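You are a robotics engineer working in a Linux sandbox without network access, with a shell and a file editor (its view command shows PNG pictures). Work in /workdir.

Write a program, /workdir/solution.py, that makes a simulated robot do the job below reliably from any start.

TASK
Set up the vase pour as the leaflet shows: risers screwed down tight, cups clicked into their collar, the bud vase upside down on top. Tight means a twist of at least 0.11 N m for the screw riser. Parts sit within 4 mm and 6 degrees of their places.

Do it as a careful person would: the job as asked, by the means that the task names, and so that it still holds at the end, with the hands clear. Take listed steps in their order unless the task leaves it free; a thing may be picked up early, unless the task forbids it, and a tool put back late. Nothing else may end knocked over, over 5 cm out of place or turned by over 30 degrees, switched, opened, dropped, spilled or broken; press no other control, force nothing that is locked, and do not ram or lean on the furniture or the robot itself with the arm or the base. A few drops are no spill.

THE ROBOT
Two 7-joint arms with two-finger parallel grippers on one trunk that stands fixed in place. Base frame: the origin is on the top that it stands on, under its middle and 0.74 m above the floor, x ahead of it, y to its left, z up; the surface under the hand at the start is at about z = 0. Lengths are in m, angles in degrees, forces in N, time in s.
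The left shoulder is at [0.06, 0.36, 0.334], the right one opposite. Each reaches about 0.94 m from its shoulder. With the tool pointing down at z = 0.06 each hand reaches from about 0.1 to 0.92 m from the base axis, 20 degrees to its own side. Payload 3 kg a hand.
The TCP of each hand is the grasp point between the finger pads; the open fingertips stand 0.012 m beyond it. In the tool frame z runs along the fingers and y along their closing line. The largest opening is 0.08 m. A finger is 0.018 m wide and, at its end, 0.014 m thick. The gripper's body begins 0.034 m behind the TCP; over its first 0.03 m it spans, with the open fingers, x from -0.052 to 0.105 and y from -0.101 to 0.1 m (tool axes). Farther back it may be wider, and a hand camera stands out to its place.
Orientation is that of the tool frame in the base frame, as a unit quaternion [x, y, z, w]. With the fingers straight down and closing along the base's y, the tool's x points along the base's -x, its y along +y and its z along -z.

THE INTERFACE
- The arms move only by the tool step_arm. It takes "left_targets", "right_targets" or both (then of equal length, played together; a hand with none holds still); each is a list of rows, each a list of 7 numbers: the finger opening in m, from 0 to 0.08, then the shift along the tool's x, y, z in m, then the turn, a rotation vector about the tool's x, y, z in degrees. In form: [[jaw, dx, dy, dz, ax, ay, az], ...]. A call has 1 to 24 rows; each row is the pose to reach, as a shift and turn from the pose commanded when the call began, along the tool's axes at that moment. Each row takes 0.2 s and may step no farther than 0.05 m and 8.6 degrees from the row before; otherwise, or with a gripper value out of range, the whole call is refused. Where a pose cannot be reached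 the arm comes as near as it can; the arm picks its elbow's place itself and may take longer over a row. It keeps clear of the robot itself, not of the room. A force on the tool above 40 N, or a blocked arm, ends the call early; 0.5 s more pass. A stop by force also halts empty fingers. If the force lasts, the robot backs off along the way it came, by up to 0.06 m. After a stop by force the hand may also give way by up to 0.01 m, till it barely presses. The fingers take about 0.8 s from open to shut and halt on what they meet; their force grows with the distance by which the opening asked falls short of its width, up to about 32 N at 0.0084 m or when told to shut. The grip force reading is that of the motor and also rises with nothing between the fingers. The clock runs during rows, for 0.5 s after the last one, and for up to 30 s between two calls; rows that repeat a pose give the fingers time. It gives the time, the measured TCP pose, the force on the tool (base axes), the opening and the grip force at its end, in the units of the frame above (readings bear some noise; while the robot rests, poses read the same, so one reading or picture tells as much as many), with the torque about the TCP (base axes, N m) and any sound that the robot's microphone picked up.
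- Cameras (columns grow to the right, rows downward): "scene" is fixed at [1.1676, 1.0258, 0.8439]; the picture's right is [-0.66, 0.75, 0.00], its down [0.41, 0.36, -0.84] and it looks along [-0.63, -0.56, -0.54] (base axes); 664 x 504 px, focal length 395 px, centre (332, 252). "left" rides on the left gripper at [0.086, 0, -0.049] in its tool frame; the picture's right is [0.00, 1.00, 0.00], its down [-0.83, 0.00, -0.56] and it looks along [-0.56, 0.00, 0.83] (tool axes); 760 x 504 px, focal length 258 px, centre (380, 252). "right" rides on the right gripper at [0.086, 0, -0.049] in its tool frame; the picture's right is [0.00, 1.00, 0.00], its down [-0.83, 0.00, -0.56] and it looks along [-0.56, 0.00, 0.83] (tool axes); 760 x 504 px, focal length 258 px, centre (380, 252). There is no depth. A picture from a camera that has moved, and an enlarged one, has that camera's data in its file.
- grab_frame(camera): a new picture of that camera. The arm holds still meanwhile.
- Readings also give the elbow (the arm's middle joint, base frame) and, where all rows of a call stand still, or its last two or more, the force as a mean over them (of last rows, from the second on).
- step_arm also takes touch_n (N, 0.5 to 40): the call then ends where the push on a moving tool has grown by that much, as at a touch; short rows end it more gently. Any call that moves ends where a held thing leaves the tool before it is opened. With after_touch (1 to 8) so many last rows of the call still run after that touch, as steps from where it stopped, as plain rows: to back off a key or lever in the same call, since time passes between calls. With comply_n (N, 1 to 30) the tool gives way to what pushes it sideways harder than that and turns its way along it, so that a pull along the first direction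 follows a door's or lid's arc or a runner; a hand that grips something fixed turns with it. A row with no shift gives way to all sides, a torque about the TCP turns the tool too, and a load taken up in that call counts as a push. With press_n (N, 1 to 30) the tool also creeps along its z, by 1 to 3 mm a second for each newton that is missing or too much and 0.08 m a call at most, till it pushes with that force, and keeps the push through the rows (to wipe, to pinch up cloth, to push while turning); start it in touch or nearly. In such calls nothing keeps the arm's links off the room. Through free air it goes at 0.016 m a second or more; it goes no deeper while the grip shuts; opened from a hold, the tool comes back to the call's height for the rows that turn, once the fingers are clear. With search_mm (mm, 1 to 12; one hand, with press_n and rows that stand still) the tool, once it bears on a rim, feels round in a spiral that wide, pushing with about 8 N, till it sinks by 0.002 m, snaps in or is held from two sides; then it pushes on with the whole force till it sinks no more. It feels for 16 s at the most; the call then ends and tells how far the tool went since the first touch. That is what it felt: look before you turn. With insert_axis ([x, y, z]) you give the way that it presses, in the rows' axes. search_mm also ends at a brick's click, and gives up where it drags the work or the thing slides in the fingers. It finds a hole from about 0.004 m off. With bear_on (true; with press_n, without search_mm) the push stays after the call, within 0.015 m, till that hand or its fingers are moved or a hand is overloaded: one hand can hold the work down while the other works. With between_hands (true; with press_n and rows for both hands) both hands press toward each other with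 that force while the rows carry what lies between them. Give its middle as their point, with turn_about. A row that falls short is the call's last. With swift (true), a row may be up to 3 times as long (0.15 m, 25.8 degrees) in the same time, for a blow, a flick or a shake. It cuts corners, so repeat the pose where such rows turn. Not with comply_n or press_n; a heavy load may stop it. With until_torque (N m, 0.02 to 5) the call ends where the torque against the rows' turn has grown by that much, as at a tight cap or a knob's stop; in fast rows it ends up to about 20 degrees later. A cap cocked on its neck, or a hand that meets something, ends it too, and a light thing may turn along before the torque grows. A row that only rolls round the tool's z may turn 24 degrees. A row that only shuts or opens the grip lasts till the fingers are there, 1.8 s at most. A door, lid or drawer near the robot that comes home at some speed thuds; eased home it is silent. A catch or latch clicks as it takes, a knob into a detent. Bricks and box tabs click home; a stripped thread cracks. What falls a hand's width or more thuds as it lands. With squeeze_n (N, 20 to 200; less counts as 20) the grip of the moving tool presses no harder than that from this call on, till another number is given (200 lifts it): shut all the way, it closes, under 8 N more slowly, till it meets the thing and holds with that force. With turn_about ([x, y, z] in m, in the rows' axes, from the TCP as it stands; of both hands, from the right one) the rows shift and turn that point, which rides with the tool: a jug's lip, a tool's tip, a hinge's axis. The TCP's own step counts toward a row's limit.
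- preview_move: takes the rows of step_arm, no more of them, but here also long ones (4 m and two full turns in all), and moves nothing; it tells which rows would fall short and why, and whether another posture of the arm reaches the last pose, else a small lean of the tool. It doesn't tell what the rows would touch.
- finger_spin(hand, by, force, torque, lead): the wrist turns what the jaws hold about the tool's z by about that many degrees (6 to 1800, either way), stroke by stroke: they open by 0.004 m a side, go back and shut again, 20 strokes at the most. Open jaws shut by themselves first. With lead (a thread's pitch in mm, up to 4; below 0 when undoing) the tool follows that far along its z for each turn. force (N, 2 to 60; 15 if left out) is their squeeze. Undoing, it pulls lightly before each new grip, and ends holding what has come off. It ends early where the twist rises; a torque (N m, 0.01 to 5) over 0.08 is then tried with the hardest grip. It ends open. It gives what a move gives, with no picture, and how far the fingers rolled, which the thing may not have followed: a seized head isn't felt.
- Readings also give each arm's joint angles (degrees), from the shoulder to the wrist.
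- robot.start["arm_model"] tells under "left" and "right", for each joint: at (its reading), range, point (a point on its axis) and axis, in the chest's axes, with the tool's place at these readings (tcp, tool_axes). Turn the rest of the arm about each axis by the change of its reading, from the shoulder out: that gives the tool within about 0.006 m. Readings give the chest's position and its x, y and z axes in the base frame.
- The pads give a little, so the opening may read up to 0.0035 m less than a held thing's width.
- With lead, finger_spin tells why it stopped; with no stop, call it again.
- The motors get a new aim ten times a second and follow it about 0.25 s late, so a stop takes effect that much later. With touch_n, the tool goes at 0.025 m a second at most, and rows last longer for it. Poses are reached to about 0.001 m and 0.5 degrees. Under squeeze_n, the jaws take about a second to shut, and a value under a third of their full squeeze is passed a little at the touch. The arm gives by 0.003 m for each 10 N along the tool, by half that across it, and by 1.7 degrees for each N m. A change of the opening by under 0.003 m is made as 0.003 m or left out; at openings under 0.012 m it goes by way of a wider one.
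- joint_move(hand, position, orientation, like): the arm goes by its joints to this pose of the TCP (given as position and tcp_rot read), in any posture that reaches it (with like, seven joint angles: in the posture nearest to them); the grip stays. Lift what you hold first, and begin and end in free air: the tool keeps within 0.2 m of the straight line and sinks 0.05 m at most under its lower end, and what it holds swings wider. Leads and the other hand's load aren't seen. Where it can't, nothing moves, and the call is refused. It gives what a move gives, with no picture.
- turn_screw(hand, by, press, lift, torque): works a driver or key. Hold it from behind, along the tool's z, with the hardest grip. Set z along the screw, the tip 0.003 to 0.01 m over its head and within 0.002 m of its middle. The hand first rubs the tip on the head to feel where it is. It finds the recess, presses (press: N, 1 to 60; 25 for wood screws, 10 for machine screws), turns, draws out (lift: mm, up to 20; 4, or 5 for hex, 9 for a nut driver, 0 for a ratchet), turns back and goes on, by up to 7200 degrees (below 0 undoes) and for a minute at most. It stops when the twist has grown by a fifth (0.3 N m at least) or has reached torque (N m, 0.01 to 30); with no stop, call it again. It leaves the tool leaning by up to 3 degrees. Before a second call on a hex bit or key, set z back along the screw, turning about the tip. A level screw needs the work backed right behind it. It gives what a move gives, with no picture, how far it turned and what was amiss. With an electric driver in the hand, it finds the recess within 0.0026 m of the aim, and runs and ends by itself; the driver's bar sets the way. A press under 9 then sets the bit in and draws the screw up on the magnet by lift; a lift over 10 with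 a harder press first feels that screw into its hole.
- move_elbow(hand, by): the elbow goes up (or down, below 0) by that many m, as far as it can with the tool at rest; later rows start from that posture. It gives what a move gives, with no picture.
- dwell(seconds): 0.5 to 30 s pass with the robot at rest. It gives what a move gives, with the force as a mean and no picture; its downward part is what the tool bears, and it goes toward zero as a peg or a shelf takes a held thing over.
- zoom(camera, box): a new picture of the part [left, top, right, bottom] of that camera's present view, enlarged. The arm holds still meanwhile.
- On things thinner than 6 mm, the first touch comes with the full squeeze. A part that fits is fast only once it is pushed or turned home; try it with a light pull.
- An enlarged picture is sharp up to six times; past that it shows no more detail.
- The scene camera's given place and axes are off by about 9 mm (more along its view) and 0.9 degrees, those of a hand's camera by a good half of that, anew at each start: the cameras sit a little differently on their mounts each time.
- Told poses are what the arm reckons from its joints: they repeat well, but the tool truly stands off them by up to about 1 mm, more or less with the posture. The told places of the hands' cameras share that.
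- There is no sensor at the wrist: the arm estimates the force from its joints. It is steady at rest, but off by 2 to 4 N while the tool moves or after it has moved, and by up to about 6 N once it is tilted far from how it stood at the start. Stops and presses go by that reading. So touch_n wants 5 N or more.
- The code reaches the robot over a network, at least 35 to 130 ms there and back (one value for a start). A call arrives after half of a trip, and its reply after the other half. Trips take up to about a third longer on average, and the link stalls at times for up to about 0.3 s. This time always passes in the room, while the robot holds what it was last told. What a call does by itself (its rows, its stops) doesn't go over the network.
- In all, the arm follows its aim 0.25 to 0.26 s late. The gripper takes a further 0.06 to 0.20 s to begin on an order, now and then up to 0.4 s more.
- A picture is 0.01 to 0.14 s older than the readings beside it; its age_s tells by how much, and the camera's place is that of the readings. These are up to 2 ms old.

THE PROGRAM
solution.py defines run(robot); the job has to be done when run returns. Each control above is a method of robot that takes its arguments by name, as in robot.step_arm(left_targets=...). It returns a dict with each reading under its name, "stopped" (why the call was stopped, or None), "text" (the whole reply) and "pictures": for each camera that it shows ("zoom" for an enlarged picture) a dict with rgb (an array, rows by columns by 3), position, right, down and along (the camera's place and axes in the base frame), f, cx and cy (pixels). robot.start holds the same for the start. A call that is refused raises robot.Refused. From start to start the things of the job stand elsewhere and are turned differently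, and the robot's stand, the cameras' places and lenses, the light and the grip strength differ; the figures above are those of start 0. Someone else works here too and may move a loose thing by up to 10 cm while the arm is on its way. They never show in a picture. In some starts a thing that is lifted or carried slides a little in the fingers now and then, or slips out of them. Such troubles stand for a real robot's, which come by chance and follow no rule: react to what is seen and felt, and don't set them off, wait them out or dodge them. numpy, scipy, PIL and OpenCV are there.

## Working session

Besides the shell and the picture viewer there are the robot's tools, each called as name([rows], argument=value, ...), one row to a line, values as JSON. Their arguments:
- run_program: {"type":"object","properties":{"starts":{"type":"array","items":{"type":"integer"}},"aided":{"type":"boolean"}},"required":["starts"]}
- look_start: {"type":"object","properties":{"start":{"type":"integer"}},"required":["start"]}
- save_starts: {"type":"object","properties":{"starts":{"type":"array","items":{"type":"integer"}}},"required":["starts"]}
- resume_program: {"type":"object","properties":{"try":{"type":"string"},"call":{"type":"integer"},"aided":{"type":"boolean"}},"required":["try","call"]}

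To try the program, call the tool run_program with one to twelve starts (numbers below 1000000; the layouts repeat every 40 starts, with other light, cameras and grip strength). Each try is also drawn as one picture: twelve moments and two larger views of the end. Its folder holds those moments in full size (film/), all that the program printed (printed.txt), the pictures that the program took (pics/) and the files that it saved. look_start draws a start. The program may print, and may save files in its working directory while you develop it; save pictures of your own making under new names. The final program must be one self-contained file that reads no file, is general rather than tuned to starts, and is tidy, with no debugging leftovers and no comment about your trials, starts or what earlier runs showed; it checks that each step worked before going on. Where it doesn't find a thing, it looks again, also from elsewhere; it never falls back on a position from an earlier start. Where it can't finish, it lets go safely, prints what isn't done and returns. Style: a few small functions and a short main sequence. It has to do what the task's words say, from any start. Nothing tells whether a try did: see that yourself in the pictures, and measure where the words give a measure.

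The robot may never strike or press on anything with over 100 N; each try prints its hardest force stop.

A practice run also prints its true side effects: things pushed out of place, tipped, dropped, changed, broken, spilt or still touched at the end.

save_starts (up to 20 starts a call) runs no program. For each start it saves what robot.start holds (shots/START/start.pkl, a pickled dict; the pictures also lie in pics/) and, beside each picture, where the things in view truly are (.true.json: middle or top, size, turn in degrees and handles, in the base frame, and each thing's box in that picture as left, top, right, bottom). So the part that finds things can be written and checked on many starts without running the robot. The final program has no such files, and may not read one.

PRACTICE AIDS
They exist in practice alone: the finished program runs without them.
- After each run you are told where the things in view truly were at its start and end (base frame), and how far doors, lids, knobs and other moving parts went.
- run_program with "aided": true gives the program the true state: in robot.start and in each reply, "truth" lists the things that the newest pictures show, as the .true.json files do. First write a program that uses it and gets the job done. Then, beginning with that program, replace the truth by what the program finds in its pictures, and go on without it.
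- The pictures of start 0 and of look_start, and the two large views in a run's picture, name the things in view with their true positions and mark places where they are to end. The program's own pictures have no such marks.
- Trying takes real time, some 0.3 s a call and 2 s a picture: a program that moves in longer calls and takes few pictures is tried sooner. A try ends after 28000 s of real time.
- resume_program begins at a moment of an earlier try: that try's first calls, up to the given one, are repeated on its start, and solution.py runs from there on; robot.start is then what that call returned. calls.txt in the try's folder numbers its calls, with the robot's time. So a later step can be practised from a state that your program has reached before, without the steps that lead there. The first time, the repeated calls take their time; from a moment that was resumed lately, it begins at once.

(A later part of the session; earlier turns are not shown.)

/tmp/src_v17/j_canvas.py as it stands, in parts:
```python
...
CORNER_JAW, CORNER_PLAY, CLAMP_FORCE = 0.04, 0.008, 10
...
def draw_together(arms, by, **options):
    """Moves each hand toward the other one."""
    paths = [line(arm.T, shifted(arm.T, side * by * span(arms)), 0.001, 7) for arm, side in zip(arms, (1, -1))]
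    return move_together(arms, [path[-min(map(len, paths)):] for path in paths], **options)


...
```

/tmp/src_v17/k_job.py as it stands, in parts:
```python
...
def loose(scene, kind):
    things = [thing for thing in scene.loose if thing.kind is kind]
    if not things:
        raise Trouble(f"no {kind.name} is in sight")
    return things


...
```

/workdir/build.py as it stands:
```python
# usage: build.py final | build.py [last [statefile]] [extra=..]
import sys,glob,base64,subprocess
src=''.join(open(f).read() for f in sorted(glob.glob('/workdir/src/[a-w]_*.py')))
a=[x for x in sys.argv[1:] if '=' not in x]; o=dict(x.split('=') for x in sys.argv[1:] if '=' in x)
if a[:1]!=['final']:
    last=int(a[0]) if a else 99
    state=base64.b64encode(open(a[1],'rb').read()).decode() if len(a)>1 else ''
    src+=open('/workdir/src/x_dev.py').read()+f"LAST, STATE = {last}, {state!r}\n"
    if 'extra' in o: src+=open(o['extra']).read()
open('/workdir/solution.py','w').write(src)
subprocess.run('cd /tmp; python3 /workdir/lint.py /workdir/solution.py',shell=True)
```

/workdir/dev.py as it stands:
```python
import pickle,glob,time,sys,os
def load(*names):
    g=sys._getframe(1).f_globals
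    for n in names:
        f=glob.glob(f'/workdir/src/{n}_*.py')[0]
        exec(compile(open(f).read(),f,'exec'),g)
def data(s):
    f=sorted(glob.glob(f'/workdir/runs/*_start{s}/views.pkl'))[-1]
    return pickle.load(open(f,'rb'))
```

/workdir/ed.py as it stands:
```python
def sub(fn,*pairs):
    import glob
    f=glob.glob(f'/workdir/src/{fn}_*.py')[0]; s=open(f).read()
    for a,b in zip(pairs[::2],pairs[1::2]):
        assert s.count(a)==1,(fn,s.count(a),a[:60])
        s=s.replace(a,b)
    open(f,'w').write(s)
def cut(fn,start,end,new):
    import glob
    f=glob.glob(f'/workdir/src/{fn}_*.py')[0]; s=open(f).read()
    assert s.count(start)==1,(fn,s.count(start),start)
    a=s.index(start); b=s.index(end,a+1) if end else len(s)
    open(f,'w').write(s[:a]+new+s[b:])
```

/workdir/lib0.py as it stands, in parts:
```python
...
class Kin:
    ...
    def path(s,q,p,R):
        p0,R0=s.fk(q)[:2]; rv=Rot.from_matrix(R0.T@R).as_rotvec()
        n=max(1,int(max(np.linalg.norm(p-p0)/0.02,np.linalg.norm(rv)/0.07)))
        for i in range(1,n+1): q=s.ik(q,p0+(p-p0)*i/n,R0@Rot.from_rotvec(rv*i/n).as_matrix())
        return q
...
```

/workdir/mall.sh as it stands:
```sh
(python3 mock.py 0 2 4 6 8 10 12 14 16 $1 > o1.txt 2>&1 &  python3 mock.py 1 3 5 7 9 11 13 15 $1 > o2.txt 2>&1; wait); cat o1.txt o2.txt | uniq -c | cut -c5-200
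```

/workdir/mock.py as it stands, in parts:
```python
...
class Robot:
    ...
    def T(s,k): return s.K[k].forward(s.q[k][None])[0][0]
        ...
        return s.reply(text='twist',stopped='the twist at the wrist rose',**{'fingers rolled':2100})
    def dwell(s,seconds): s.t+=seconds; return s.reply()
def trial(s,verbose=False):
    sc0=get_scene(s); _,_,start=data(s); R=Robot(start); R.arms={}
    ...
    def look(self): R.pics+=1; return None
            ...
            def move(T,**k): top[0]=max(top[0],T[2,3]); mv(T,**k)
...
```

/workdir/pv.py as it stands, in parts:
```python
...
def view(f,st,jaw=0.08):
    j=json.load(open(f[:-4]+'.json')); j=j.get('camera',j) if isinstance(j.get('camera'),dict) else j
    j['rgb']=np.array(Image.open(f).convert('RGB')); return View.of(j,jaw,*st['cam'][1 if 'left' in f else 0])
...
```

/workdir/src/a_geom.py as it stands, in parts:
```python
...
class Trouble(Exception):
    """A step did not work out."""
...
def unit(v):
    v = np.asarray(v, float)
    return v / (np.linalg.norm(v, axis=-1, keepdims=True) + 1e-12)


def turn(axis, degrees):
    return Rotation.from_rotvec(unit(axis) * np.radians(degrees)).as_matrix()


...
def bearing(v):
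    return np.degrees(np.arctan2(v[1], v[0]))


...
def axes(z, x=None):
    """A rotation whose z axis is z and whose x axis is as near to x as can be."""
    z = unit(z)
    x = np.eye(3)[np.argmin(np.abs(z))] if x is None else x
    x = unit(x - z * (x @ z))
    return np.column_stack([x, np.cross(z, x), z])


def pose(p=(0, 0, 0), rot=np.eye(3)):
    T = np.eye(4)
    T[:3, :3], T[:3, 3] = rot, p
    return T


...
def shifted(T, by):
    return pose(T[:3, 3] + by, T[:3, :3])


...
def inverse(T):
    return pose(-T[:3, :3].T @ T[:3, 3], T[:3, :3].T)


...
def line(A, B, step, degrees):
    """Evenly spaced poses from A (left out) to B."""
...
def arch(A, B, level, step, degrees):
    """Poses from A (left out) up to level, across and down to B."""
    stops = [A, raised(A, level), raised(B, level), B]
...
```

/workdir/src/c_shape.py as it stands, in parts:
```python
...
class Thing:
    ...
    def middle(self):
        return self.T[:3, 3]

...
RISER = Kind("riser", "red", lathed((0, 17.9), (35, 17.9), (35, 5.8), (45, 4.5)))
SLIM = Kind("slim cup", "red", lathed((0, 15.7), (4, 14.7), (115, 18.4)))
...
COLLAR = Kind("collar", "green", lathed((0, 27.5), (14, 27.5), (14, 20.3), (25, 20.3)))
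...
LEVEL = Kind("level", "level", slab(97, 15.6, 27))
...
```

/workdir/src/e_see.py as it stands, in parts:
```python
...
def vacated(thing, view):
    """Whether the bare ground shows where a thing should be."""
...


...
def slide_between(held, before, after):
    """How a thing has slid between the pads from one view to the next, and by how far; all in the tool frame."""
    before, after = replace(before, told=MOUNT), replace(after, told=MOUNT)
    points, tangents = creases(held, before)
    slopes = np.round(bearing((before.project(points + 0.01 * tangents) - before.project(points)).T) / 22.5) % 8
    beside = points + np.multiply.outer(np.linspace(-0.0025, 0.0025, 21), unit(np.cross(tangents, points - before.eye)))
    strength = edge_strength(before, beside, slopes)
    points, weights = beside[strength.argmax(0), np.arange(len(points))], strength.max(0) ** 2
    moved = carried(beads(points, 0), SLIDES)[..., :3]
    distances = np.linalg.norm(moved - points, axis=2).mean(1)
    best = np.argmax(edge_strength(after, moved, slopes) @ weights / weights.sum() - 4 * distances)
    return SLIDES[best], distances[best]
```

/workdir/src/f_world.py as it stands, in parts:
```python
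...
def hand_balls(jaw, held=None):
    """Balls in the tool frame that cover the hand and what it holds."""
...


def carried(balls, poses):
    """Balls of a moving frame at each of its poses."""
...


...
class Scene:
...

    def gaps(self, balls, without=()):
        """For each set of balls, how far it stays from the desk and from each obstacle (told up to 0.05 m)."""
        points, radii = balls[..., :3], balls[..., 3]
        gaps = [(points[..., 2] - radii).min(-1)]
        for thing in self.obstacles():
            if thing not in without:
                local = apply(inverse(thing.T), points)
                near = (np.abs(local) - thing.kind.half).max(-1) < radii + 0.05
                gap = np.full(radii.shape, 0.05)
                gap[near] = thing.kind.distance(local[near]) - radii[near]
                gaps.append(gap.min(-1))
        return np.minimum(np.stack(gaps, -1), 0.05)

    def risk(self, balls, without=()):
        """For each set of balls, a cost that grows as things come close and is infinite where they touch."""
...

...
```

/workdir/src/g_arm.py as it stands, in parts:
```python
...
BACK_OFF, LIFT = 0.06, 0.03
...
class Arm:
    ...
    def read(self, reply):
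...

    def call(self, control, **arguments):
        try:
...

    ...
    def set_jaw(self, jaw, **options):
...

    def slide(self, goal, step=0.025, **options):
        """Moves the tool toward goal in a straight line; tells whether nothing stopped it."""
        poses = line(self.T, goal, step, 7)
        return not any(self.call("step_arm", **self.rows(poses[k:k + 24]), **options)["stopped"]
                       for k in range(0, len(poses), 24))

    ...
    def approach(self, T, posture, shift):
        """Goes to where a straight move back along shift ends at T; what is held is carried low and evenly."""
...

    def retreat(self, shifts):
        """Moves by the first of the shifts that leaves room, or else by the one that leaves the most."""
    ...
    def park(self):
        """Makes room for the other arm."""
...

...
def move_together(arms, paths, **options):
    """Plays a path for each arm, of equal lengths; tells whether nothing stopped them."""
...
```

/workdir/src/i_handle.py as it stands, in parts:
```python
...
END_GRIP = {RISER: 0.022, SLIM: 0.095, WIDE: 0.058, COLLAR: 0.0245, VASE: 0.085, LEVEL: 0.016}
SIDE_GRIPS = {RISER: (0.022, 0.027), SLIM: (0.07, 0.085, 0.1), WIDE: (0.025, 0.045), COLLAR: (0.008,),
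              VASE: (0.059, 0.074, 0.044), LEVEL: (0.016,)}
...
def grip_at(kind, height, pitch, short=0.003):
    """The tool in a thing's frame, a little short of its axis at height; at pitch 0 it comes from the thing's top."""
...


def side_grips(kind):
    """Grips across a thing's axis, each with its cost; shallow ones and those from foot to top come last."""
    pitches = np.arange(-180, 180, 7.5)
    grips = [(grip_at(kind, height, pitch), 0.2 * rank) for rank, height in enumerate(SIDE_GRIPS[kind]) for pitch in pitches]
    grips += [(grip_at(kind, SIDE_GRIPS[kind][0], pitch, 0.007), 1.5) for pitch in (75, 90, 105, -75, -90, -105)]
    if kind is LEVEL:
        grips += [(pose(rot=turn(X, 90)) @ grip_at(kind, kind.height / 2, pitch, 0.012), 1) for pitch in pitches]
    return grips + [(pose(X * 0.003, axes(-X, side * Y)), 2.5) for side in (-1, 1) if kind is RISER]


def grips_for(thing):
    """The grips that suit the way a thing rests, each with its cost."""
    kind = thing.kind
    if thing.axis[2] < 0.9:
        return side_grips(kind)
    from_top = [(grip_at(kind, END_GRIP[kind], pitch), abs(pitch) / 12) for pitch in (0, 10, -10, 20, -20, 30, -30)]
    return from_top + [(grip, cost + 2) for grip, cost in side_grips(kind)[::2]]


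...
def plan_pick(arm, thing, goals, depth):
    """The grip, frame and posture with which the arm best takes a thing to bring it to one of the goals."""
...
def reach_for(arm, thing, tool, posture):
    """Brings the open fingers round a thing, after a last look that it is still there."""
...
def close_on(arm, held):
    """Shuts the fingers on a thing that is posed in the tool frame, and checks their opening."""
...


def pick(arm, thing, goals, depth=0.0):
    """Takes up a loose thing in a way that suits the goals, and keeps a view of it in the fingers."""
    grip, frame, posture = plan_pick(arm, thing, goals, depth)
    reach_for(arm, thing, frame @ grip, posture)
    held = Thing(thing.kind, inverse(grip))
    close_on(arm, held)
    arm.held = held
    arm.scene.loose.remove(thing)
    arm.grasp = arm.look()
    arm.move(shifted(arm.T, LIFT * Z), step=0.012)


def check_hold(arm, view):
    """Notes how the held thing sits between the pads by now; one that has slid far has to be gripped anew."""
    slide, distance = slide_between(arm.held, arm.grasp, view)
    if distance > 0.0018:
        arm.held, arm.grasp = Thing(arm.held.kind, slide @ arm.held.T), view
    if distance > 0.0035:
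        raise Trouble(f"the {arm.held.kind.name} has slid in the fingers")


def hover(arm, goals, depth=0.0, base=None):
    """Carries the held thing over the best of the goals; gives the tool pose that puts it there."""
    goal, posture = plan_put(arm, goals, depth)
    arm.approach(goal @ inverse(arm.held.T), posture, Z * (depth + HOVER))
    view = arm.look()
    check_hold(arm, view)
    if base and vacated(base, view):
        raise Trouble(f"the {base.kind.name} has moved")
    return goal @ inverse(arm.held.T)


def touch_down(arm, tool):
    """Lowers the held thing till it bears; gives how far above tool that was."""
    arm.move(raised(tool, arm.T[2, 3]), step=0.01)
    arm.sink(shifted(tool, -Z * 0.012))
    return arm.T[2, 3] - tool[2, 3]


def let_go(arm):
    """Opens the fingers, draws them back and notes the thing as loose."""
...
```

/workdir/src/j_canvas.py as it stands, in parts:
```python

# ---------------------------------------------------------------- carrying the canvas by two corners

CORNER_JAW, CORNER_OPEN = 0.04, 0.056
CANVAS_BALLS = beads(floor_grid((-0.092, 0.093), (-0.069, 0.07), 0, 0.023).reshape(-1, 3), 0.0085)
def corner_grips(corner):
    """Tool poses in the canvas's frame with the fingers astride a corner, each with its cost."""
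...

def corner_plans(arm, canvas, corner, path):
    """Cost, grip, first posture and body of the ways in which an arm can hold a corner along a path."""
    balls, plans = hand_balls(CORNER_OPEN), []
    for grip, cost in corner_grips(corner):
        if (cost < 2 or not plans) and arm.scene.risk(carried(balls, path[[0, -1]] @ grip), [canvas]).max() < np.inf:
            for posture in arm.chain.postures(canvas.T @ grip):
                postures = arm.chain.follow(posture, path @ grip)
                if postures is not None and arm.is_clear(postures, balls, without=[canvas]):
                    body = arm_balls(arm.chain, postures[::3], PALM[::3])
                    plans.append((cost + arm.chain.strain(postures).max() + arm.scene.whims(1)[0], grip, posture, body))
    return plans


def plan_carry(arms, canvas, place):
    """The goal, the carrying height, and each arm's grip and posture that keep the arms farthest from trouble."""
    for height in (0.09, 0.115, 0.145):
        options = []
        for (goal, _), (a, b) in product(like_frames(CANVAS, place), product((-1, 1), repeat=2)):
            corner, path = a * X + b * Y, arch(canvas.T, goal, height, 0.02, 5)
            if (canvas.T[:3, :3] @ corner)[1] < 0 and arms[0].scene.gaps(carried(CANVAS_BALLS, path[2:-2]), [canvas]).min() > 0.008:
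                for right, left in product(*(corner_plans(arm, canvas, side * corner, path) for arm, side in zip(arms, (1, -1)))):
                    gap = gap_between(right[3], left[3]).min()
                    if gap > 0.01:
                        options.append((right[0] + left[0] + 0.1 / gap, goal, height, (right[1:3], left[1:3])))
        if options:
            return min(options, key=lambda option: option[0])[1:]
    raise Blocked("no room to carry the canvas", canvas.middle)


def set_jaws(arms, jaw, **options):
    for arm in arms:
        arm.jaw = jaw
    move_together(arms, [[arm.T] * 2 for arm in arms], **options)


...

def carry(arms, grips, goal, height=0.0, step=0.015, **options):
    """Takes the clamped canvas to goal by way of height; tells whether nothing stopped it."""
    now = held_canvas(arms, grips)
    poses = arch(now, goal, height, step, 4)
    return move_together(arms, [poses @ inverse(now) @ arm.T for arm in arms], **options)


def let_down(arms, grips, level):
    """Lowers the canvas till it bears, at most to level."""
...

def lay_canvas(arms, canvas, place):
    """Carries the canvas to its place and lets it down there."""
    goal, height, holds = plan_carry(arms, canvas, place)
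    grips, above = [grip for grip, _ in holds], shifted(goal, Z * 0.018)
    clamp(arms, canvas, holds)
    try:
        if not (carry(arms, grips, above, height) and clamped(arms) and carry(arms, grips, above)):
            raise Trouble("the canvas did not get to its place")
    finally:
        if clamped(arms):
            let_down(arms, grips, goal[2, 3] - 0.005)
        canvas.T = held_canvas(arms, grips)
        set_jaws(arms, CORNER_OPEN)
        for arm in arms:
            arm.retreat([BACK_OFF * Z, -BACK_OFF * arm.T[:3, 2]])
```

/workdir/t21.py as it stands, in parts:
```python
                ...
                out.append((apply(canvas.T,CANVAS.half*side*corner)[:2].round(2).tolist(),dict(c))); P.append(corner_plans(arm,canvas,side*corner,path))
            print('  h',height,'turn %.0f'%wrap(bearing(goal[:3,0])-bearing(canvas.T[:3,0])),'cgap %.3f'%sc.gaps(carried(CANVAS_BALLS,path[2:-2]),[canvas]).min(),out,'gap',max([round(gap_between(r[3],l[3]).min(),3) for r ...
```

```bash
cd /workdir && python3 - <<'E'
from ed import *
# canvas
sub('j','carrying the canvas by two corners','carrying the canvas between both hands',
'CORNER_JAW, CORNER_OPEN = 0.04, 0.056','CORNER_JAW, CORNER_PLAY, CLAMP_FORCE = 0.04, 0.008, 10',
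'''    balls, plans = hand_balls(CORNER_OPEN), []
    for grip, cost in corner_grips(corner):
        if (cost < 2 or not plans) and arm.scene.risk(carried(balls, path[[0, -1]] @ grip), [canvas]).max() < np.inf:
''','''    balls, plans = hand_balls(CORNER_JAW), []
    for grip, cost in corner_grips(corner):
        ends = np.vstack([path[[0, -1]] @ T for T in (grip, eased(grip))])
        if (cost < 2 or not plans) and arm.scene.risk(carried(balls, ends), [canvas]).max() < np.inf:
''',
'''def corner_plans(''','''def eased(grip):
    """A corner grip with the fingers just off the canvas."""
    return shifted(grip, CORNER_PLAY * unit(grip[:3, 3] * (X + Y)))


def corner_plans(''',
"path = a * X + b * Y, arch(canvas.T, goal, height, 0.02, 5)","path = a * X + b * Y, np.array([canvas.T, *arch(canvas.T, goal, height, 0.02, 5)])",
"path[2:-2]","path[3:-2]")
cut('j','def set_jaws','def carry(','''def draw_together(arms, by):
    """Moves each hand toward the other one; gives the force with which they then push on what is between them."""
    span, steps = unit((arms[1].T - arms[0].T)[:3, 3]), np.linspace(0, by, 2 + int(abs(by) / 0.002))[1:]
    move_together(arms, [[shifted(arm.T, side * step * span) for step in steps] for arm, side in zip(arms, (1, -1))])
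    reply = arms[0].call("dwell", seconds=0.5)
    arms[1].read(reply)
    return np.subtract(reply["left_force"], reply["right_force"]) @ span / 2


def clamp(arms, canvas, holds):
    """Brings the fingers astride two opposite corners and presses the hands toward each other; gives the idle force."""
    for arm in arms:
        arm.park()
    for arm, (grip, posture) in zip(arms[::-1], holds[::-1]):
        arm.set_jaw(CORNER_JAW)
        arm.approach(canvas.T @ eased(grip), posture, BACK_OFF * Z)
    if any(vacated(canvas, arm.look()) for arm in arms):
        raise Trouble("the canvas has moved")
    for arm, (grip, _) in zip(arms, holds):
        arm.move(canvas.T @ eased(grip), touch_n=8)
    idle = draw_together(arms, CORNER_PLAY - 0.003)
    if not any(draw_together(arms, by) > idle + CLAMP_FORCE for by in [0.003, 0.002] + [0.001] * 8):
        raise Trouble("the hands did not meet the canvas")
    return idle


def held_canvas(arms, grips):
    """The canvas's pose as the hands that clamp it give it."""
    frames = [arm.T @ inverse(grip) for arm, grip in zip(arms, grips)]
    have, want = (arms[1].T - arms[0].T)[:3, 3], frames[0][:3, :3] @ (grips[1] - grips[0])[:3, 3]
    return pose((frames[0] + frames[1])[:3, 3] / 2, turn(Z, bearing(have) - bearing(want)) @ frames[0][:3, :3])


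''')
cut('j','def lay_canvas',None,'''def lay_canvas(arms, canvas, place):
    """Carries the canvas to its place and lets it down there."""
    goal, height, holds = plan_carry(arms, canvas, place)
    grips, above = [grip for grip, _ in holds], shifted(goal, Z * 0.018)
    idle = clamp(arms, canvas, holds)
    try:
        if not (carry(arms, grips, above, height) and draw_together(arms, 0) > idle + 3 and carry(arms, grips, above)):
            raise Trouble("the canvas did not get to its place")
    finally:
        let_down(arms, grips, goal[2, 3] - 0.005)
        canvas.T = held_canvas(arms, grips)
        draw_together(arms, -CORNER_PLAY - 0.005)
        for arm in arms:
            arm.retreat([BACK_OFF * Z, -BACK_OFF * arm.T[:3, 2]])
''')
# holds
sub('e',"weights.sum() - 4 * distances","weights.sum() - 28 * distances")
cut('i','def pick(','def hover','''def check_hold(arm, view):
    """Notes how the held thing sits between the pads by now; one that has slid far has to be gripped anew."""
    slide, distance = slide_between(arm.held, arm.grasp, view)
    squeezed = abs(view.jaw - arm.grasp.jaw)
    arm.held, arm.grasp = Thing(arm.held.kind, slide @ arm.held.T), view
    if distance > 0.003 or squeezed > 0.003:
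        raise Trouble(f"the {arm.held.kind.name} has slid in the fingers")


def pick(arm, thing, goals, depth=0.0):
    """Takes up a loose thing in a way that suits the goals; one that slides in the fingers is put back."""
    grip, frame, posture = plan_pick(arm, thing, goals, depth)
    reach_for(arm, thing, frame @ grip, posture)
    held = Thing(thing.kind, inverse(grip))
    close_on(arm, held)
    arm.held = held
    arm.scene.loose.remove(thing)
    arm.grasp = arm.look()
    arm.move(shifted(arm.T, LIFT * Z))
    try:
        check_hold(arm, arm.look())
    except Trouble:
        touch_down(arm, frame @ grip)
        let_go(arm)
        raise


''')
sub('g','''    def slide(self, goal, step=0.025, **options):
        """Moves the tool toward goal in a straight line; tells whether nothing stopped it."""
        poses = line(self.T, goal, step, 7)
''','''    def slide(self, goal, step=0.025, **options):
        """Moves the tool toward goal in a straight line, gently if it holds something; tells whether nothing stopped it."""
        poses = line(self.T, goal, min(step, 0.012), 5) if self.held else line(self.T, goal, step, 7)
''')
# grips
cut('i','def side_grips','def grips_for','''def side_grips(kind):
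    """Grips across a thing's axis, each with its cost; shallow ones and those from foot to top come last."""
    pitches = np.arange(-180, 180, 7.5)
    grips = [(grip_at(kind, height, pitch, short), cost + 0.2 * rank ** 2) for short, cost in ((-0.002, 0), (0.003, 0.8))
             for rank, height in enumerate(SIDE_GRIPS[kind]) for pitch in pitches]
    grips += [(grip_at(kind, SIDE_GRIPS[kind][0], pitch, 0.007), 2.5) for pitch in (75, 90, 105, -75, -90, -105)]
    if kind is LEVEL:
        grips += [(pose(rot=turn(X, 90)) @ grip_at(kind, kind.height / 2, pitch, 0.012), 1) for pitch in pitches]
    return grips + [(pose(X * 0.003, axes(-X, side * Y)), 3.5) for side in (-1, 1) if kind is RISER]


''')
sub('i',"SLIM: (0.07, 0.085, 0.1)","SLIM: (0.07, 0.088, 0.05, 0.025)")
sub('f','''gap[near] = thing.kind.distance(local[near]) - radii[near]''','''gap[near] = thing.kind.distance(local[near]) - radii[near] + self.give(thing)''',
'''    def gaps(self, balls''','''    def give(self, thing):
        """How far the hand may brush a thing aside; after several setbacks, light ones that lie about yield a little."""
        lies_about = thing.kind in (RISER, SLIM, COLLAR, LEVEL) and thing.middle[2] < 0.035 and thing in self.loose
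        return lies_about * 0.003 * np.clip(self.setbacks - 2, 0, 3)

    def gaps(self, balls''')
s=open('mock.py').read()
s=s.replace("    def dwell(s,seconds): s.t+=seconds; return s.reply()","""    def dwell(s,seconds):
        s.t+=seconds; d=(s.T('left')-s.T('right'))[:3,3]; return s.reply(left_force=unit(d)*2*max(0,0.226-np.linalg.norm(d))*1200)""")
open('mock.py','w').write(s)
E
grep -n "def pick\|def check_hold" src/*.py; python3 build.py final; bash mall.sh -v > mo.txt; grep -v "glide\|pick\|put " mo.txt
```

```text
src/i_handle.py:137:def check_hold(arm, view):
src/i_handle.py:146:def pick(arm, thing, goals, depth=0.0):
unused: ['run']
  1    carry 0.09 turn 118 [([0.51, 0.21], 15, 'out'), ([0.65, 0.4], 15, 'out')] t 9
  1 0 sim 1207 s, calls 292, pics 98, cpu 35 built 10
  1    carry 0.09 turn 95 [([0.56, 0.26], 15, 'out'), ([0.7, 0.44], 15, 'out')] t 6
  1 2 sim 1232 s, calls 309, pics 106, cpu 31 built 10
  1 Setback: no room to handle the riser
  1 Setback: no room to carry the canvas
  1    carry 0.09 turn 1 [([0.57, 0.29], 15, 'out'), ([0.7, 0.48], 15, 'out')] t 10
  1 4 sim 1283 s, calls 341, pics 118, cpu 58 built 10
  1 Setback: no room to handle the riser
  1    carry 0.115 turn 74 [([0.6, 0.16], 5, 'in'), ([0.7, 0.37], 15, 'out')] t 11
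  1 Setback: no room to handle the level
  1 Setback: no room to handle the level
  1 Setback: no room to handle the level
  1 Setback: the fingers did not close on the slim cup as they should
  1 Setback: no free way for the right arm
  1 6 sim 1328 s, calls 361, pics 137, cpu 53 built 10
  1    carry 0.115 turn 104 [([0.56, 0.24], 5, 'out'), ([0.73, 0.4], 15, 'out')] t 10
  1 8 sim 1222 s, calls 309, pics 106, cpu 33 built 10
  1    carry 0.115 turn 75 [([0.52, 0.22], 5, 'in'), ([0.65, 0.41], 15, 'out')] t 9
  1 10 sim 1202 s, calls 298, pics 98, cpu 31 built 10
  1    carry 0.09 turn -6 [([0.53, 0.22], 5, 'out'), ([0.66, 0.41], 25, 'out')] t 3
  1 12 sim 1217 s, calls 305, pics 106, cpu 26 built 10
  1    carry 0.09 turn 90 [([0.57, 0.16], 5, 'out'), ([0.7, 0.35], 15, 'out')] t 5
  1 14 sim 1170 s, calls 280, pics 90, cpu 27 built 10
  1 Setback: no room to handle the riser
  1 Setback: no room to handle the riser
  1 Setback: no room to handle the riser
  1 Setback: no room to handle the riser
  1    carry 0.09 turn 77 [([0.59, 0.13], 5, 'out'), ([0.71, 0.33], 15, 'out')] t 5
  1 16 sim 1377 s, calls 391, pics 154, cpu 41 built 10
  1    carry 0.09 turn -75 [([0.43, 0.25], 5, 'out'), ([0.57, 0.44], 25, 'out')] t 3
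  1 1 sim 1168 s, calls 274, pics 90, cpu 23 built 10
  1 Setback: no room to handle the riser
  1    carry 0.09 turn 1 [([0.56, 0.26], 5, 'in'), ([0.7, 0.45], 15, 'out')] t 4
  1 3 sim 1230 s, calls 313, pics 108, cpu 35 built 10
  1    carry 0.09 turn 74 [([0.52, 0.21], 15, 'out'), ([0.65, 0.41], 15, 'out')] t 7
  1 5 sim 1181 s, calls 284, pics 90, cpu 31 built 10
  1 Setback: no room to carry the canvas
  1    carry 0.09 turn 65 [([0.57, 0.26], 15, 'out'), ([0.7, 0.44], 15, 'out')] t 9
  1 7 sim 1269 s, calls 330, pics 116, cpu 51 built 10
  1 Setback: no room to handle the riser
  1 Setback: no room to carry the canvas
  1    carry 0.09 turn 83 [([0.57, 0.26], 15, 'out'), ([0.7, 0.45], 15, 'out')] t 7
  1 Setback: no room to handle the vase
  1 Setback: nothing can be moved out of the way
  1 Setback: no room to handle the vase
  1 Setback: nothing can be moved out of the way
  1 Setback: no room to handle the vase
  1 Setback: nothing can be moved out of the way
  1 Setback: no room to handle the vase
  1 Setback: nothing can be moved out of the way
  1 Setback: no room to handle the vase
  1 Not done: vase
  1 9 sim 1271 s, calls 343, pics 128, cpu 58 built 9
  1 Setback: no room to handle the riser
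  1    carry 0.09 turn -0 [([0.48, 0.16], 5, 'out'), ([0.62, 0.35], 15, 'out')] t 4
  1 11 sim 1253 s, calls 321, pics 116, cpu 31 built 10
  1    carry 0.115 turn 102 [([0.51, 0.21], 5, 'in'), ([0.65, 0.39], 15, 'out')] t 11
  1 13 sim 1181 s, calls 285, pics 90, cpu 32 built 10
  1 Setback: no room to handle the riser
  1 Setback: no room to handle the riser
  1 Setback: no room to handle the riser
  1    carry 0.09 turn 2 [([0.58, 0.15], 15, 'out'), ([0.72, 0.33], 15, 'out')] t 7
  1 15 sim 1277 s, calls 336, pics 120, cpu 32 built 10
```

```bash
cd /workdir && ls && wc -l src/* && cat mo.txt | tail -80
```

```text
build.py
cache
cal9.pkl
dev.py
ed.py
few.py
fixes.pkl
found0.pkl
found1.pkl
found10.pkl
found11.pkl
found2.pkl
found3.pkl
found4.pkl
found5.pkl
found6.pkl
found7.pkl
found8.pkl
found9.pkl
hv.py
lg.sh
lib0.py
lint.py
m.png
m2.png
mall.sh
mo.txt
mock.py
mont.py
o.txt
o1.txt
o2.txt
pads.pkl
pics
pv.py
runs
scenes.py
shots
solution.py
src
start0
t.py
t10.py
t11.py
t12.py
t13.py
t14.py
t15.py
t16.py
t17.py
t18.py
t19.py
t2.py
t20.py
t21.py
t22.py
t23.py
t24.py
t25.py
t26.py
t27.py
t28.py
t29.py
t3.py
t30.py
t31.py
t4.py
t5.py
t6.py
t7.py
t8.py
t9.py
tv.py
  120 src/a_geom.py
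   73 src/b_kin.py
   99 src/c_shape.py
  157 src/d_cam.py
  207 src/e_see.py
  138 src/f_world.py
  206 src/g_arm.py
  159 src/h_survey.py
  239 src/i_handle.py
  116 src/j_canvas.py
  238 src/k_job.py
   48 src/x_base.py
   16 src/x_cal.py
   99 src/x_dev.py
   23 src/x_e1.py
   15 src/x_e2.py
 1953 total
  1       put riser [ 0.54  -0.49   0.026] tilt 0
  1    pick right riser [ 0.54  -0.49   0.023] tilt 0 tool tilt 0 cam z -0.00 pitch 0 t 0.6
  1       glide True top 0.090 goal 0.073 tilt 0 t 0.1
  1    pick right riser [ 0.638 -0.347  0.027] tilt 91 tool tilt 39 cam z -0.63 pitch 53 t 1.6
  1       glide True top 0.090 goal 0.072 tilt 52 t 0.1
  1    pick right riser [ 0.504 -0.252  0.027] tilt 90 tool tilt 15 cam z -0.25 pitch 75 t 0.9
  1       glide True top 0.090 goal 0.057 tilt 59 t 0.1
  1       put riser [ 0.63  -0.4    0.035] tilt 0
  1    pick right riser [ 0.63  -0.4    0.032] tilt 0 tool tilt 0 cam z -0.00 pitch 0 t 0.6
  1       glide True top 0.110 goal 0.073 tilt 0 t 0.2
  1 Setback: no room to handle the riser
  1    pick right riser [ 0.515 -0.322  0.027] tilt 90 tool tilt 0 cam z 0.00 pitch 90 t 0.4
  1       glide True top 0.060 goal 0.050 tilt 0 t 0.0
  1       put riser [ 0.63  -0.4    0.027] tilt 90
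  1    pick right riser [ 0.63  -0.4    0.027] tilt 90 tool tilt 30 cam z -0.50 pitch 60 t 1.0
  1       glide True top 0.110 goal 0.077 tilt 60 t 0.2
  1    carry 0.09 turn -0 [([0.48, 0.16], 5, 'out'), ([0.62, 0.35], 15, 'out')] t 4
  1    pick right level [ 0.647 -0.267  0.022] tilt 0 tool tilt 0 cam z -0.00 pitch 0 t 0.1
  1       glide True top 0.104 goal 0.104 tilt 0 t 0.1
  1    pick left wide cup [0.415 0.178 0.046] tilt 0 tool tilt 0 cam z -0.00 pitch 0 t 0.5
  1       glide True top 0.160 goal 0.146 tilt 0 t 0.2
  1    pick right collar [ 0.465 -0.404  0.021] tilt 0 tool tilt 0 cam z -0.00 pitch 0 t 0.2
  1       glide True top 0.187 goal 0.187 tilt 0 t 0.2
  1    pick right slim cup [ 0.453 -0.328  0.027] tilt 88 tool tilt 20 cam z 0.35 pitch 67 t 3.2
  1       glide True top 0.247 goal 0.247 tilt 67 t 0.4
  1    pick left vase [0.415 0.347 0.061] tilt 180 tool tilt 90 cam z 1.00 pitch 90 t 2.4
  1       glide True top 0.330 goal 0.322 tilt 90 t 0.6
  1 11 sim 1253 s, calls 321, pics 116, cpu 31 built 10
  1    pick right riser [ 0.455 -0.168  0.027] tilt 90 tool tilt 45 cam z 0.70 pitch 45 t 0.7
  1       glide True top 0.077 goal 0.077 tilt 45 t 0.1
  1    pick right riser [ 0.533 -0.205  0.027] tilt 91 tool tilt 46 cam z 0.72 pitch 45 t 0.6
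  1       glide True top 0.090 goal 0.077 tilt 45 t 0.2
  1    pick right riser [ 0.557 -0.34   0.027] tilt 93 tool tilt 33 cam z -0.54 pitch 60 t 0.7
  1       glide True top 0.090 goal 0.076 tilt 60 t 0.2
  1    pick right riser [ 0.623 -0.334  0.027] tilt 90 tool tilt 53 cam z 0.80 pitch 38 t 0.6
  1       glide True top 0.090 goal 0.068 tilt 37 t 0.2
  1    carry 0.115 turn 102 [([0.51, 0.21], 5, 'in'), ([0.65, 0.39], 15, 'out')] t 11
  1    pick right level [ 0.619 -0.199  0.022] tilt 0 tool tilt 0 cam z 0.00 pitch 0 t 0.1
  1       glide True top 0.110 goal 0.104 tilt 0 t 0.1
  1    pick left wide cup [0.434 0.257 0.046] tilt 0 tool tilt 0 cam z -0.00 pitch 0 t 0.5
  1       glide True top 0.160 goal 0.146 tilt 0 t 0.2
  1    pick right collar [ 0.468 -0.345  0.021] tilt 0 tool tilt 0 cam z -0.00 pitch 0 t 0.2
  1       glide True top 0.187 goal 0.187 tilt 0 t 0.3
  1    pick right slim cup [ 0.452 -0.262  0.026] tilt 89 tool tilt 14 cam z -0.24 pitch 75 t 3.7
  1       glide False top 0.000 goal 0.245 tilt 75 t 0.2
  1    pick left vase [0.307 0.313 0.052] tilt 180 tool tilt 82 cam z 0.99 pitch 97 t 1.6
  1       glide False top 0.000 goal 0.322 tilt 97 t 0.2
  1 13 sim 1181 s, calls 285, pics 90, cpu 32 built 10
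  1    pick right riser [ 0.705 -0.423  0.027] tilt 87 tool tilt 19 cam z -0.33 pitch 67 t 1.2
  1       glide False top 0.000 goal 0.076 tilt 68 t 0.1
  1 Setback: no room to handle the riser
  1    pick right riser [ 0.609 -0.226  0.027] tilt 91 tool tilt 1 cam z -0.01 pitch 90 t 1.2
  1       glide True top 0.060 goal 0.050 tilt 0 t 0.0
  1       put riser [ 0.645 -0.31   0.027] tilt 90
  1    pick right riser [ 0.645 -0.31   0.027] tilt 90 tool tilt 23 cam z -0.38 pitch 67 t 0.5
  1       glide True top 0.135 goal 0.076 tilt 67 t 0.2
  1 Setback: no room to handle the riser
  1    pick right riser [ 0.524 -0.438  0.027] tilt 90 tool tilt 38 cam z 0.61 pitch 127 t 0.6
  1       glide True top 0.059 goal 0.049 tilt 37 t 0.0
  1       put riser [ 0.69  -0.385  0.027] tilt 90
  1    pick right riser [ 0.69  -0.385  0.027] tilt 90 tool tilt 30 cam z -0.50 pitch 60 t 1.0
  1       glide True top 0.110 goal 0.077 tilt 60 t 0.2
  1 Setback: no room to handle the riser
  1    pick right riser [ 0.521 -0.242  0.027] tilt 91 tool tilt 22 cam z -0.37 pitch 112 t 0.5
  1       glide True top 0.160 goal 0.049 tilt 23 t 0.2
  1       put riser [ 0.69  -0.37   0.027] tilt 90
  1    pick right riser [ 0.69  -0.37   0.027] tilt 90 tool tilt 38 cam z -0.61 pitch 53 t 1.2
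  1       glide True top 0.135 goal 0.077 tilt 53 t 0.2
  1    carry 0.09 turn 2 [([0.58, 0.15], 15, 'out'), ([0.72, 0.33], 15, 'out')] t 7
  1    pick right level [ 0.726 -0.237  0.022] tilt 0 tool tilt 0 cam z 0.00 pitch 0 t 0.1
  1       glide True top 0.104 goal 0.104 tilt 0 t 0.1
  1    pick left wide cup [0.433 0.151 0.043] tilt 11 tool tilt 11 cam z -0.19 pitch 0 t 0.4
  1       glide True top 0.160 goal 0.146 tilt 0 t 0.2
  1    pick right collar [ 0.542 -0.364  0.021] tilt 0 tool tilt 0 cam z -0.00 pitch 0 t 0.2
  1       glide True top 0.195 goal 0.187 tilt 0 t 0.2
  1    pick right slim cup [ 0.513 -0.295  0.066] tilt 0 tool tilt 0 cam z -0.00 pitch 0 t 1.0
  1       glide True top 0.280 goal 0.273 tilt 0 t 0.3
  1    pick left vase [0.486 0.385 0.056] tilt 169 tool tilt 79 cam z 0.98 pitch 90 t 2.0
  1       glide True top 0.330 goal 0.322 tilt 90 t 0.5
  1 15 sim 1277 s, calls 336, pics 120, cpu 32 built 10
```

```bash
cd /workdir && cat src/i_handle.py
```

```text
# ---------------------------------------------------------------- picking and placing

# Heights above a part's foot at which it is gripped from its top, and from its side.
END_GRIP = {RISER: 0.022, SLIM: 0.095, WIDE: 0.058, COLLAR: 0.0245, VASE: 0.085, LEVEL: 0.016}
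SIDE_GRIPS = {RISER: (0.022, 0.027), SLIM: (0.07, 0.088, 0.05, 0.025), WIDE: (0.025, 0.045), COLLAR: (0.008,),
              VASE: (0.059, 0.074, 0.044), LEVEL: (0.016,)}
STANDING_TILTS = {RISER: (0, 8, -8, 16, -16)}
HOVER = 0.02


def grip_at(kind, height, pitch, short=0.003):
    """The tool in a thing's frame, a little short of its axis at height; at pitch 0 it comes from the thing's top."""
    return pose(Z * (height - kind.height / 2), downward(0, pitch)) @ pose(-Z * short)


def side_grips(kind):
    """Grips across a thing's axis, each with its cost; shallow ones and those from foot to top come last."""
    pitches = np.arange(-180, 180, 7.5)
    grips = [(grip_at(kind, height, pitch, short), cost + 0.2 * rank ** 2) for short, cost in ((-0.002, 0), (0.003, 0.8))
             for rank, height in enumerate(SIDE_GRIPS[kind]) for pitch in pitches]
    grips += [(grip_at(kind, SIDE_GRIPS[kind][0], pitch, 0.007), 2.5) for pitch in (75, 90, 105, -75, -90, -105)]
    if kind is LEVEL:
        grips += [(pose(rot=turn(X, 90)) @ grip_at(kind, kind.height / 2, pitch, 0.012), 1) for pitch in pitches]
    return grips + [(pose(X * 0.003, axes(-X, side * Y)), 3.5) for side in (-1, 1) if kind is RISER]


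def grips_for(thing):
    """The grips that suit the way a thing rests, each with its cost."""
    kind = thing.kind
    if thing.axis[2] < 0.9:
        return side_grips(kind)
    from_top = [(grip_at(kind, END_GRIP[kind], pitch), abs(pitch) / 12) for pitch in (0, 10, -10, 20, -20, 30, -30)]
    return from_top + [(grip, cost + 2) for grip, cost in side_grips(kind)[::2]]


def opening(kind, grip):
    return min(OPEN, np.ptp(kind.skin @ grip[:3, 1]) + 0.015)


def squeeze(kind):
    return 200 if kind in (RISER, LEVEL) else 20


def like_frames(kind, T):
    """The frames in which a thing fills the same room as in T, each at no cost."""
    T = pose(T[:3, 3], axes(T[:3, 2], Z + 0.001 * X)) if kind.round else T
    return [(T @ pose(rot=turn(Z, a)), 0) for a in range(0, 360, 15 if kind.round else 180)]


def resting_frames(scene, thing, near, tilts):
    """Frames in which a thing rests on a free spot at one of the tilts; leaning and pointing away from the robot cost."""
    radius = max(np.linalg.norm(thing.kind.skin @ turn(Y, tilt)[:2].T, axis=1).max() for tilt in tilts)
    spots = scene.free_spots(thing, radius, near)
    if not spots:
        raise Trouble(f"no free spot for the {thing.kind.name}")
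    turns = [(turn(Z, yaw) @ turn(Y, tilt), (wrap(tilt, 90) / 12) ** 2) for yaw in range(0, 360, 30) for tilt in tilts]
    return [(rested(thing.kind, rot, spot), cost + 0.15 * rank + 0.5 * rot[0, 2])
            for rank, spot in enumerate(spots) for rot, cost in turns]


def ranked(arm, frames, grip, balls, without=()):
    """The frames in which the hand has room for a grip, each after its cost, the cheapest first."""
    tools = np.array([T for T, _ in frames]) @ grip
    slant, rise = np.abs(tools[:, 2, 1]), tools[:, 2, 2]
    outward = unit((tools[:, :3, 3] - arm.chain.points[0]) * (X + Y))
    cost = [cost for _, cost in frames] + np.arccos(np.clip(-rise, -1, 1)) ** 2 + 4 * slant + arm.scene.whims(len(frames))
    cost += np.sum((0.15 * tools[:, :3, 0] - 0.5 * tools[:, :3, 2]) * outward, 1)
    palms = carried(PALM, tools)
    possible = np.flatnonzero((slant < 0.4) & (rise < 0.4) & np.all(palms[..., 2] > palms[..., 3], 1))
    if len(possible):
        cost[possible] += arm.scene.risk(carried(balls, tools[possible]), without)
    return sorted(((cost[k], frames[k][0]) for k in possible if np.isfinite(cost[k])), key=lambda pair: pair[0])


def best_reachable(arm, options, grip, balls, lift, without=()):
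    """Cost, frame and posture of the best of the ranked frames that the arm can come to and leave."""
    best = np.inf, None, None
    for cost, frame in options[:24]:
        if cost + 0.4 < best[0]:
            tool = frame @ grip
            posture = arm.posture(tool, balls, (-BACK_OFF * tool[:3, 2], lift * Z), without=without)
            if posture is not None and cost + arm.chain.strain(posture) < best[0]:
                best = cost + arm.chain.strain(posture), frame, posture
    return best


def plan_pick(arm, thing, goals, depth):
    """The grip, frame and posture with which the arm best takes a thing to bring it to one of the goals."""
    frames, grips, plans, best = like_frames(thing.kind, thing.T), grips_for(thing), [], (np.inf,)
    for grip, cost in grips:
        balls = hand_balls(opening(thing.kind, grip))
        picks = ranked(arm, frames, grip, balls)
        puts = picks and ranked(arm, goals, grip, balls, [thing])
        if puts:
            plans.append((cost + picks[0][0] + puts[0][0], cost, grip, balls, picks, puts))
    for bound, cost, grip, balls, picks, puts in sorted(plans, key=lambda plan: plan[0])[:20]:
        if bound + 0.6 < best[0]:
            pick_cost, frame, posture = best_reachable(arm, picks, grip, balls, LIFT, [thing])
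            if pick_cost < np.inf:
                cost += pick_cost + best_reachable(arm, puts, grip, balls, depth + HOVER, [thing])[0]
                best = (cost, grip, frame, posture) if cost < best[0] else best
    if best[0] == np.inf:
        at_goal = not any(ranked(arm, goals, grip, hand_balls(opening(thing.kind, grip)), [thing]) for grip, _ in grips)
        raise Blocked(f"no room to handle the {thing.kind.name}", goals[0][0][:3, 3] if at_goal else thing.middle)
    return best[1:]


def plan_put(arm, goals, depth):
    """The goal and posture that the arm best takes the held thing to, without turning it more than need be."""
    grip, now = inverse(arm.held.T), arm.T @ arm.held.T
    balls = hand_balls(opening(arm.held.kind, grip))
    goals = [(T, cost + 0.2 * Rotation.from_matrix(now[:3, :3].T @ T[:3, :3]).magnitude() ** 2) for T, cost in goals]
    cost, goal, posture = best_reachable(arm, ranked(arm, goals, grip, balls), grip, balls, depth + HOVER)
    if cost == np.inf:
        raise Blocked(f"no room for the hand at the {arm.held.kind.name}'s place", goals[0][0][:3, 3])
    return goal, posture


def reach_for(arm, thing, tool, posture):
    """Brings the open fingers round a thing, after a last look that it is still there."""
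    arm.set_jaw(opening(thing.kind, inverse(thing.T) @ tool))
    arm.approach(tool, posture, -BACK_OFF * tool[:3, 2])
    if vacated(thing, arm.look()):
        raise Trouble(f"the {thing.kind.name} has moved")
    arm.move(tool, touch_n=8)


def close_on(arm, held):
    """Shuts the fingers on a thing that is posed in the tool frame, and checks their opening."""
    arm.set_jaw(0, squeeze_n=squeeze(held.kind))
    if abs(held.distance(Y * arm.width / 2 + np.outer((-0.006, 0.003, 0.012), Z)).min()) > 0.005:
        raise Trouble(f"the fingers did not close on the {held.kind.name} as they should")


def check_hold(arm, view):
    """Notes how the held thing sits between the pads by now; one that has slid far has to be gripped anew."""
    slide, distance = slide_between(arm.held, arm.grasp, view)
    squeezed = abs(view.jaw - arm.grasp.jaw)
    arm.held, arm.grasp = Thing(arm.held.kind, slide @ arm.held.T), view
    if distance > 0.003 or squeezed > 0.003:
        raise Trouble(f"the {arm.held.kind.name} has slid in the fingers")


def pick(arm, thing, goals, depth=0.0):
    """Takes up a loose thing in a way that suits the goals; one that slides in the fingers is put back."""
    grip, frame, posture = plan_pick(arm, thing, goals, depth)
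    reach_for(arm, thing, frame @ grip, posture)
    held = Thing(thing.kind, inverse(grip))
    close_on(arm, held)
    arm.held = held
    arm.scene.loose.remove(thing)
    arm.grasp = arm.look()
    arm.move(shifted(arm.T, LIFT * Z))
    try:
        check_hold(arm, arm.look())
    except Trouble:
        touch_down(arm, frame @ grip)
        let_go(arm)
        raise


def hover(arm, goals, depth=0.0, base=None):
    """Carries the held thing over the best of the goals; gives the tool pose that puts it there."""
    goal, posture = plan_put(arm, goals, depth)
    arm.approach(goal @ inverse(arm.held.T), posture, Z * (depth + HOVER))
    view = arm.look()
    check_hold(arm, view)
    if base and vacated(base, view):
        raise Trouble(f"the {base.kind.name} has moved")
    return goal @ inverse(arm.held.T)


def touch_down(arm, tool):
    """Lowers the held thing till it bears; gives how far above tool that was."""
    arm.move(raised(tool, arm.T[2, 3]), step=0.01)
    arm.sink(shifted(tool, -Z * 0.012))
    return arm.T[2, 3] - tool[2, 3]


def let_go(arm):
    """Opens the fingers, draws them back and notes the thing as loose."""
    held, arm.held = arm.held, None
    thing = Thing(held.kind, arm.T @ held.T)
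    arm.set_jaw(opening(held.kind, inverse(held.T)))
    arm.scene.loose.append(thing)
    back_off(arm)
    return thing


def back_off(arm):
    arm.retreat([-BACK_OFF * arm.T[:3, 2], BACK_OFF * unit(Z - arm.T[:3, 2]), BACK_OFF * Z])


def put_down(arm, goals):
    touch_down(arm, hover(arm, goals))
    thing = let_go(arm)
    thing.T = settled(thing)
    return thing


def shift_to_spot(arm, thing, near, tilts):
    """Sets a thing down on a free spot, with its axis at one of the tilts from upright."""
    goals = resting_frames(arm.scene, thing, near, tilts)
    pick(arm, thing, goals)
    return put_down(arm, goals)


def turn_over(arm, thing):
    """Sets a thing down a quarter turn nearer to standing on its foot."""
    far = thing.axis[2] < -0.7 or (thing.kind is LEVEL and abs(thing.T[2, 1]) > 0.7)
    tilts = (90, -90) if far else STANDING_TILTS.get(thing.kind, (0,))
    return shift_to_spot(arm, thing, (2 * thing.middle + arm.scene.pan.middle) / 3, tilts)


def make_room(arms, scene, point):
    """Moves the loose thing that most crowds a point to a free spot, the same way up; what was just moved comes last."""
    things = [thing for thing in scene.loose if thing.kind is not CANVAS and thing.distance(point) < 0.25]
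    for thing in sorted(things, key=lambda thing: thing.distance(point) - thing.middle[2] + (flat_gap(thing.middle, scene.cleared) < 0.015)):
        arm = arm_for(arms, thing.middle)
        tilt = 90 * round(angle(locate(arm, thing).axis, Z) / 90)
        with suppress(Blocked):
            scene.cleared = shift_to_spot(arm, thing, 2 * thing.middle - point, {tilt, -tilt % 360}).middle
            return
    raise Trouble("nothing can be moved out of the way")


def come_over(arm, thing, height, jaw):
    """Brings the fingers, pointing down, over a standing thing; gives the tool pose at height above its foot."""
    grip, balls = grip_at(thing.kind, height, 0, 0), hand_balls(jaw)
    frames = like_frames(thing.kind, pose(thing.middle, axes(Z, thing.T[:3, 0])))
    frames = [(T, 0.2 * np.radians(angle((T @ grip)[:3, 0], arm.T[:3, 0])) ** 2) for T, _ in frames]
    _, frame, posture = best_reachable(arm, ranked(arm, frames, grip, balls, [thing]), grip, balls, LIFT, [thing])
    if frame is None:
        raise Blocked(f"no room over the {thing.kind.name}", thing.middle)
    arm.set_jaw(jaw)
    arm.approach(frame @ grip, posture, Z * 0.035)
    return frame @ grip
```

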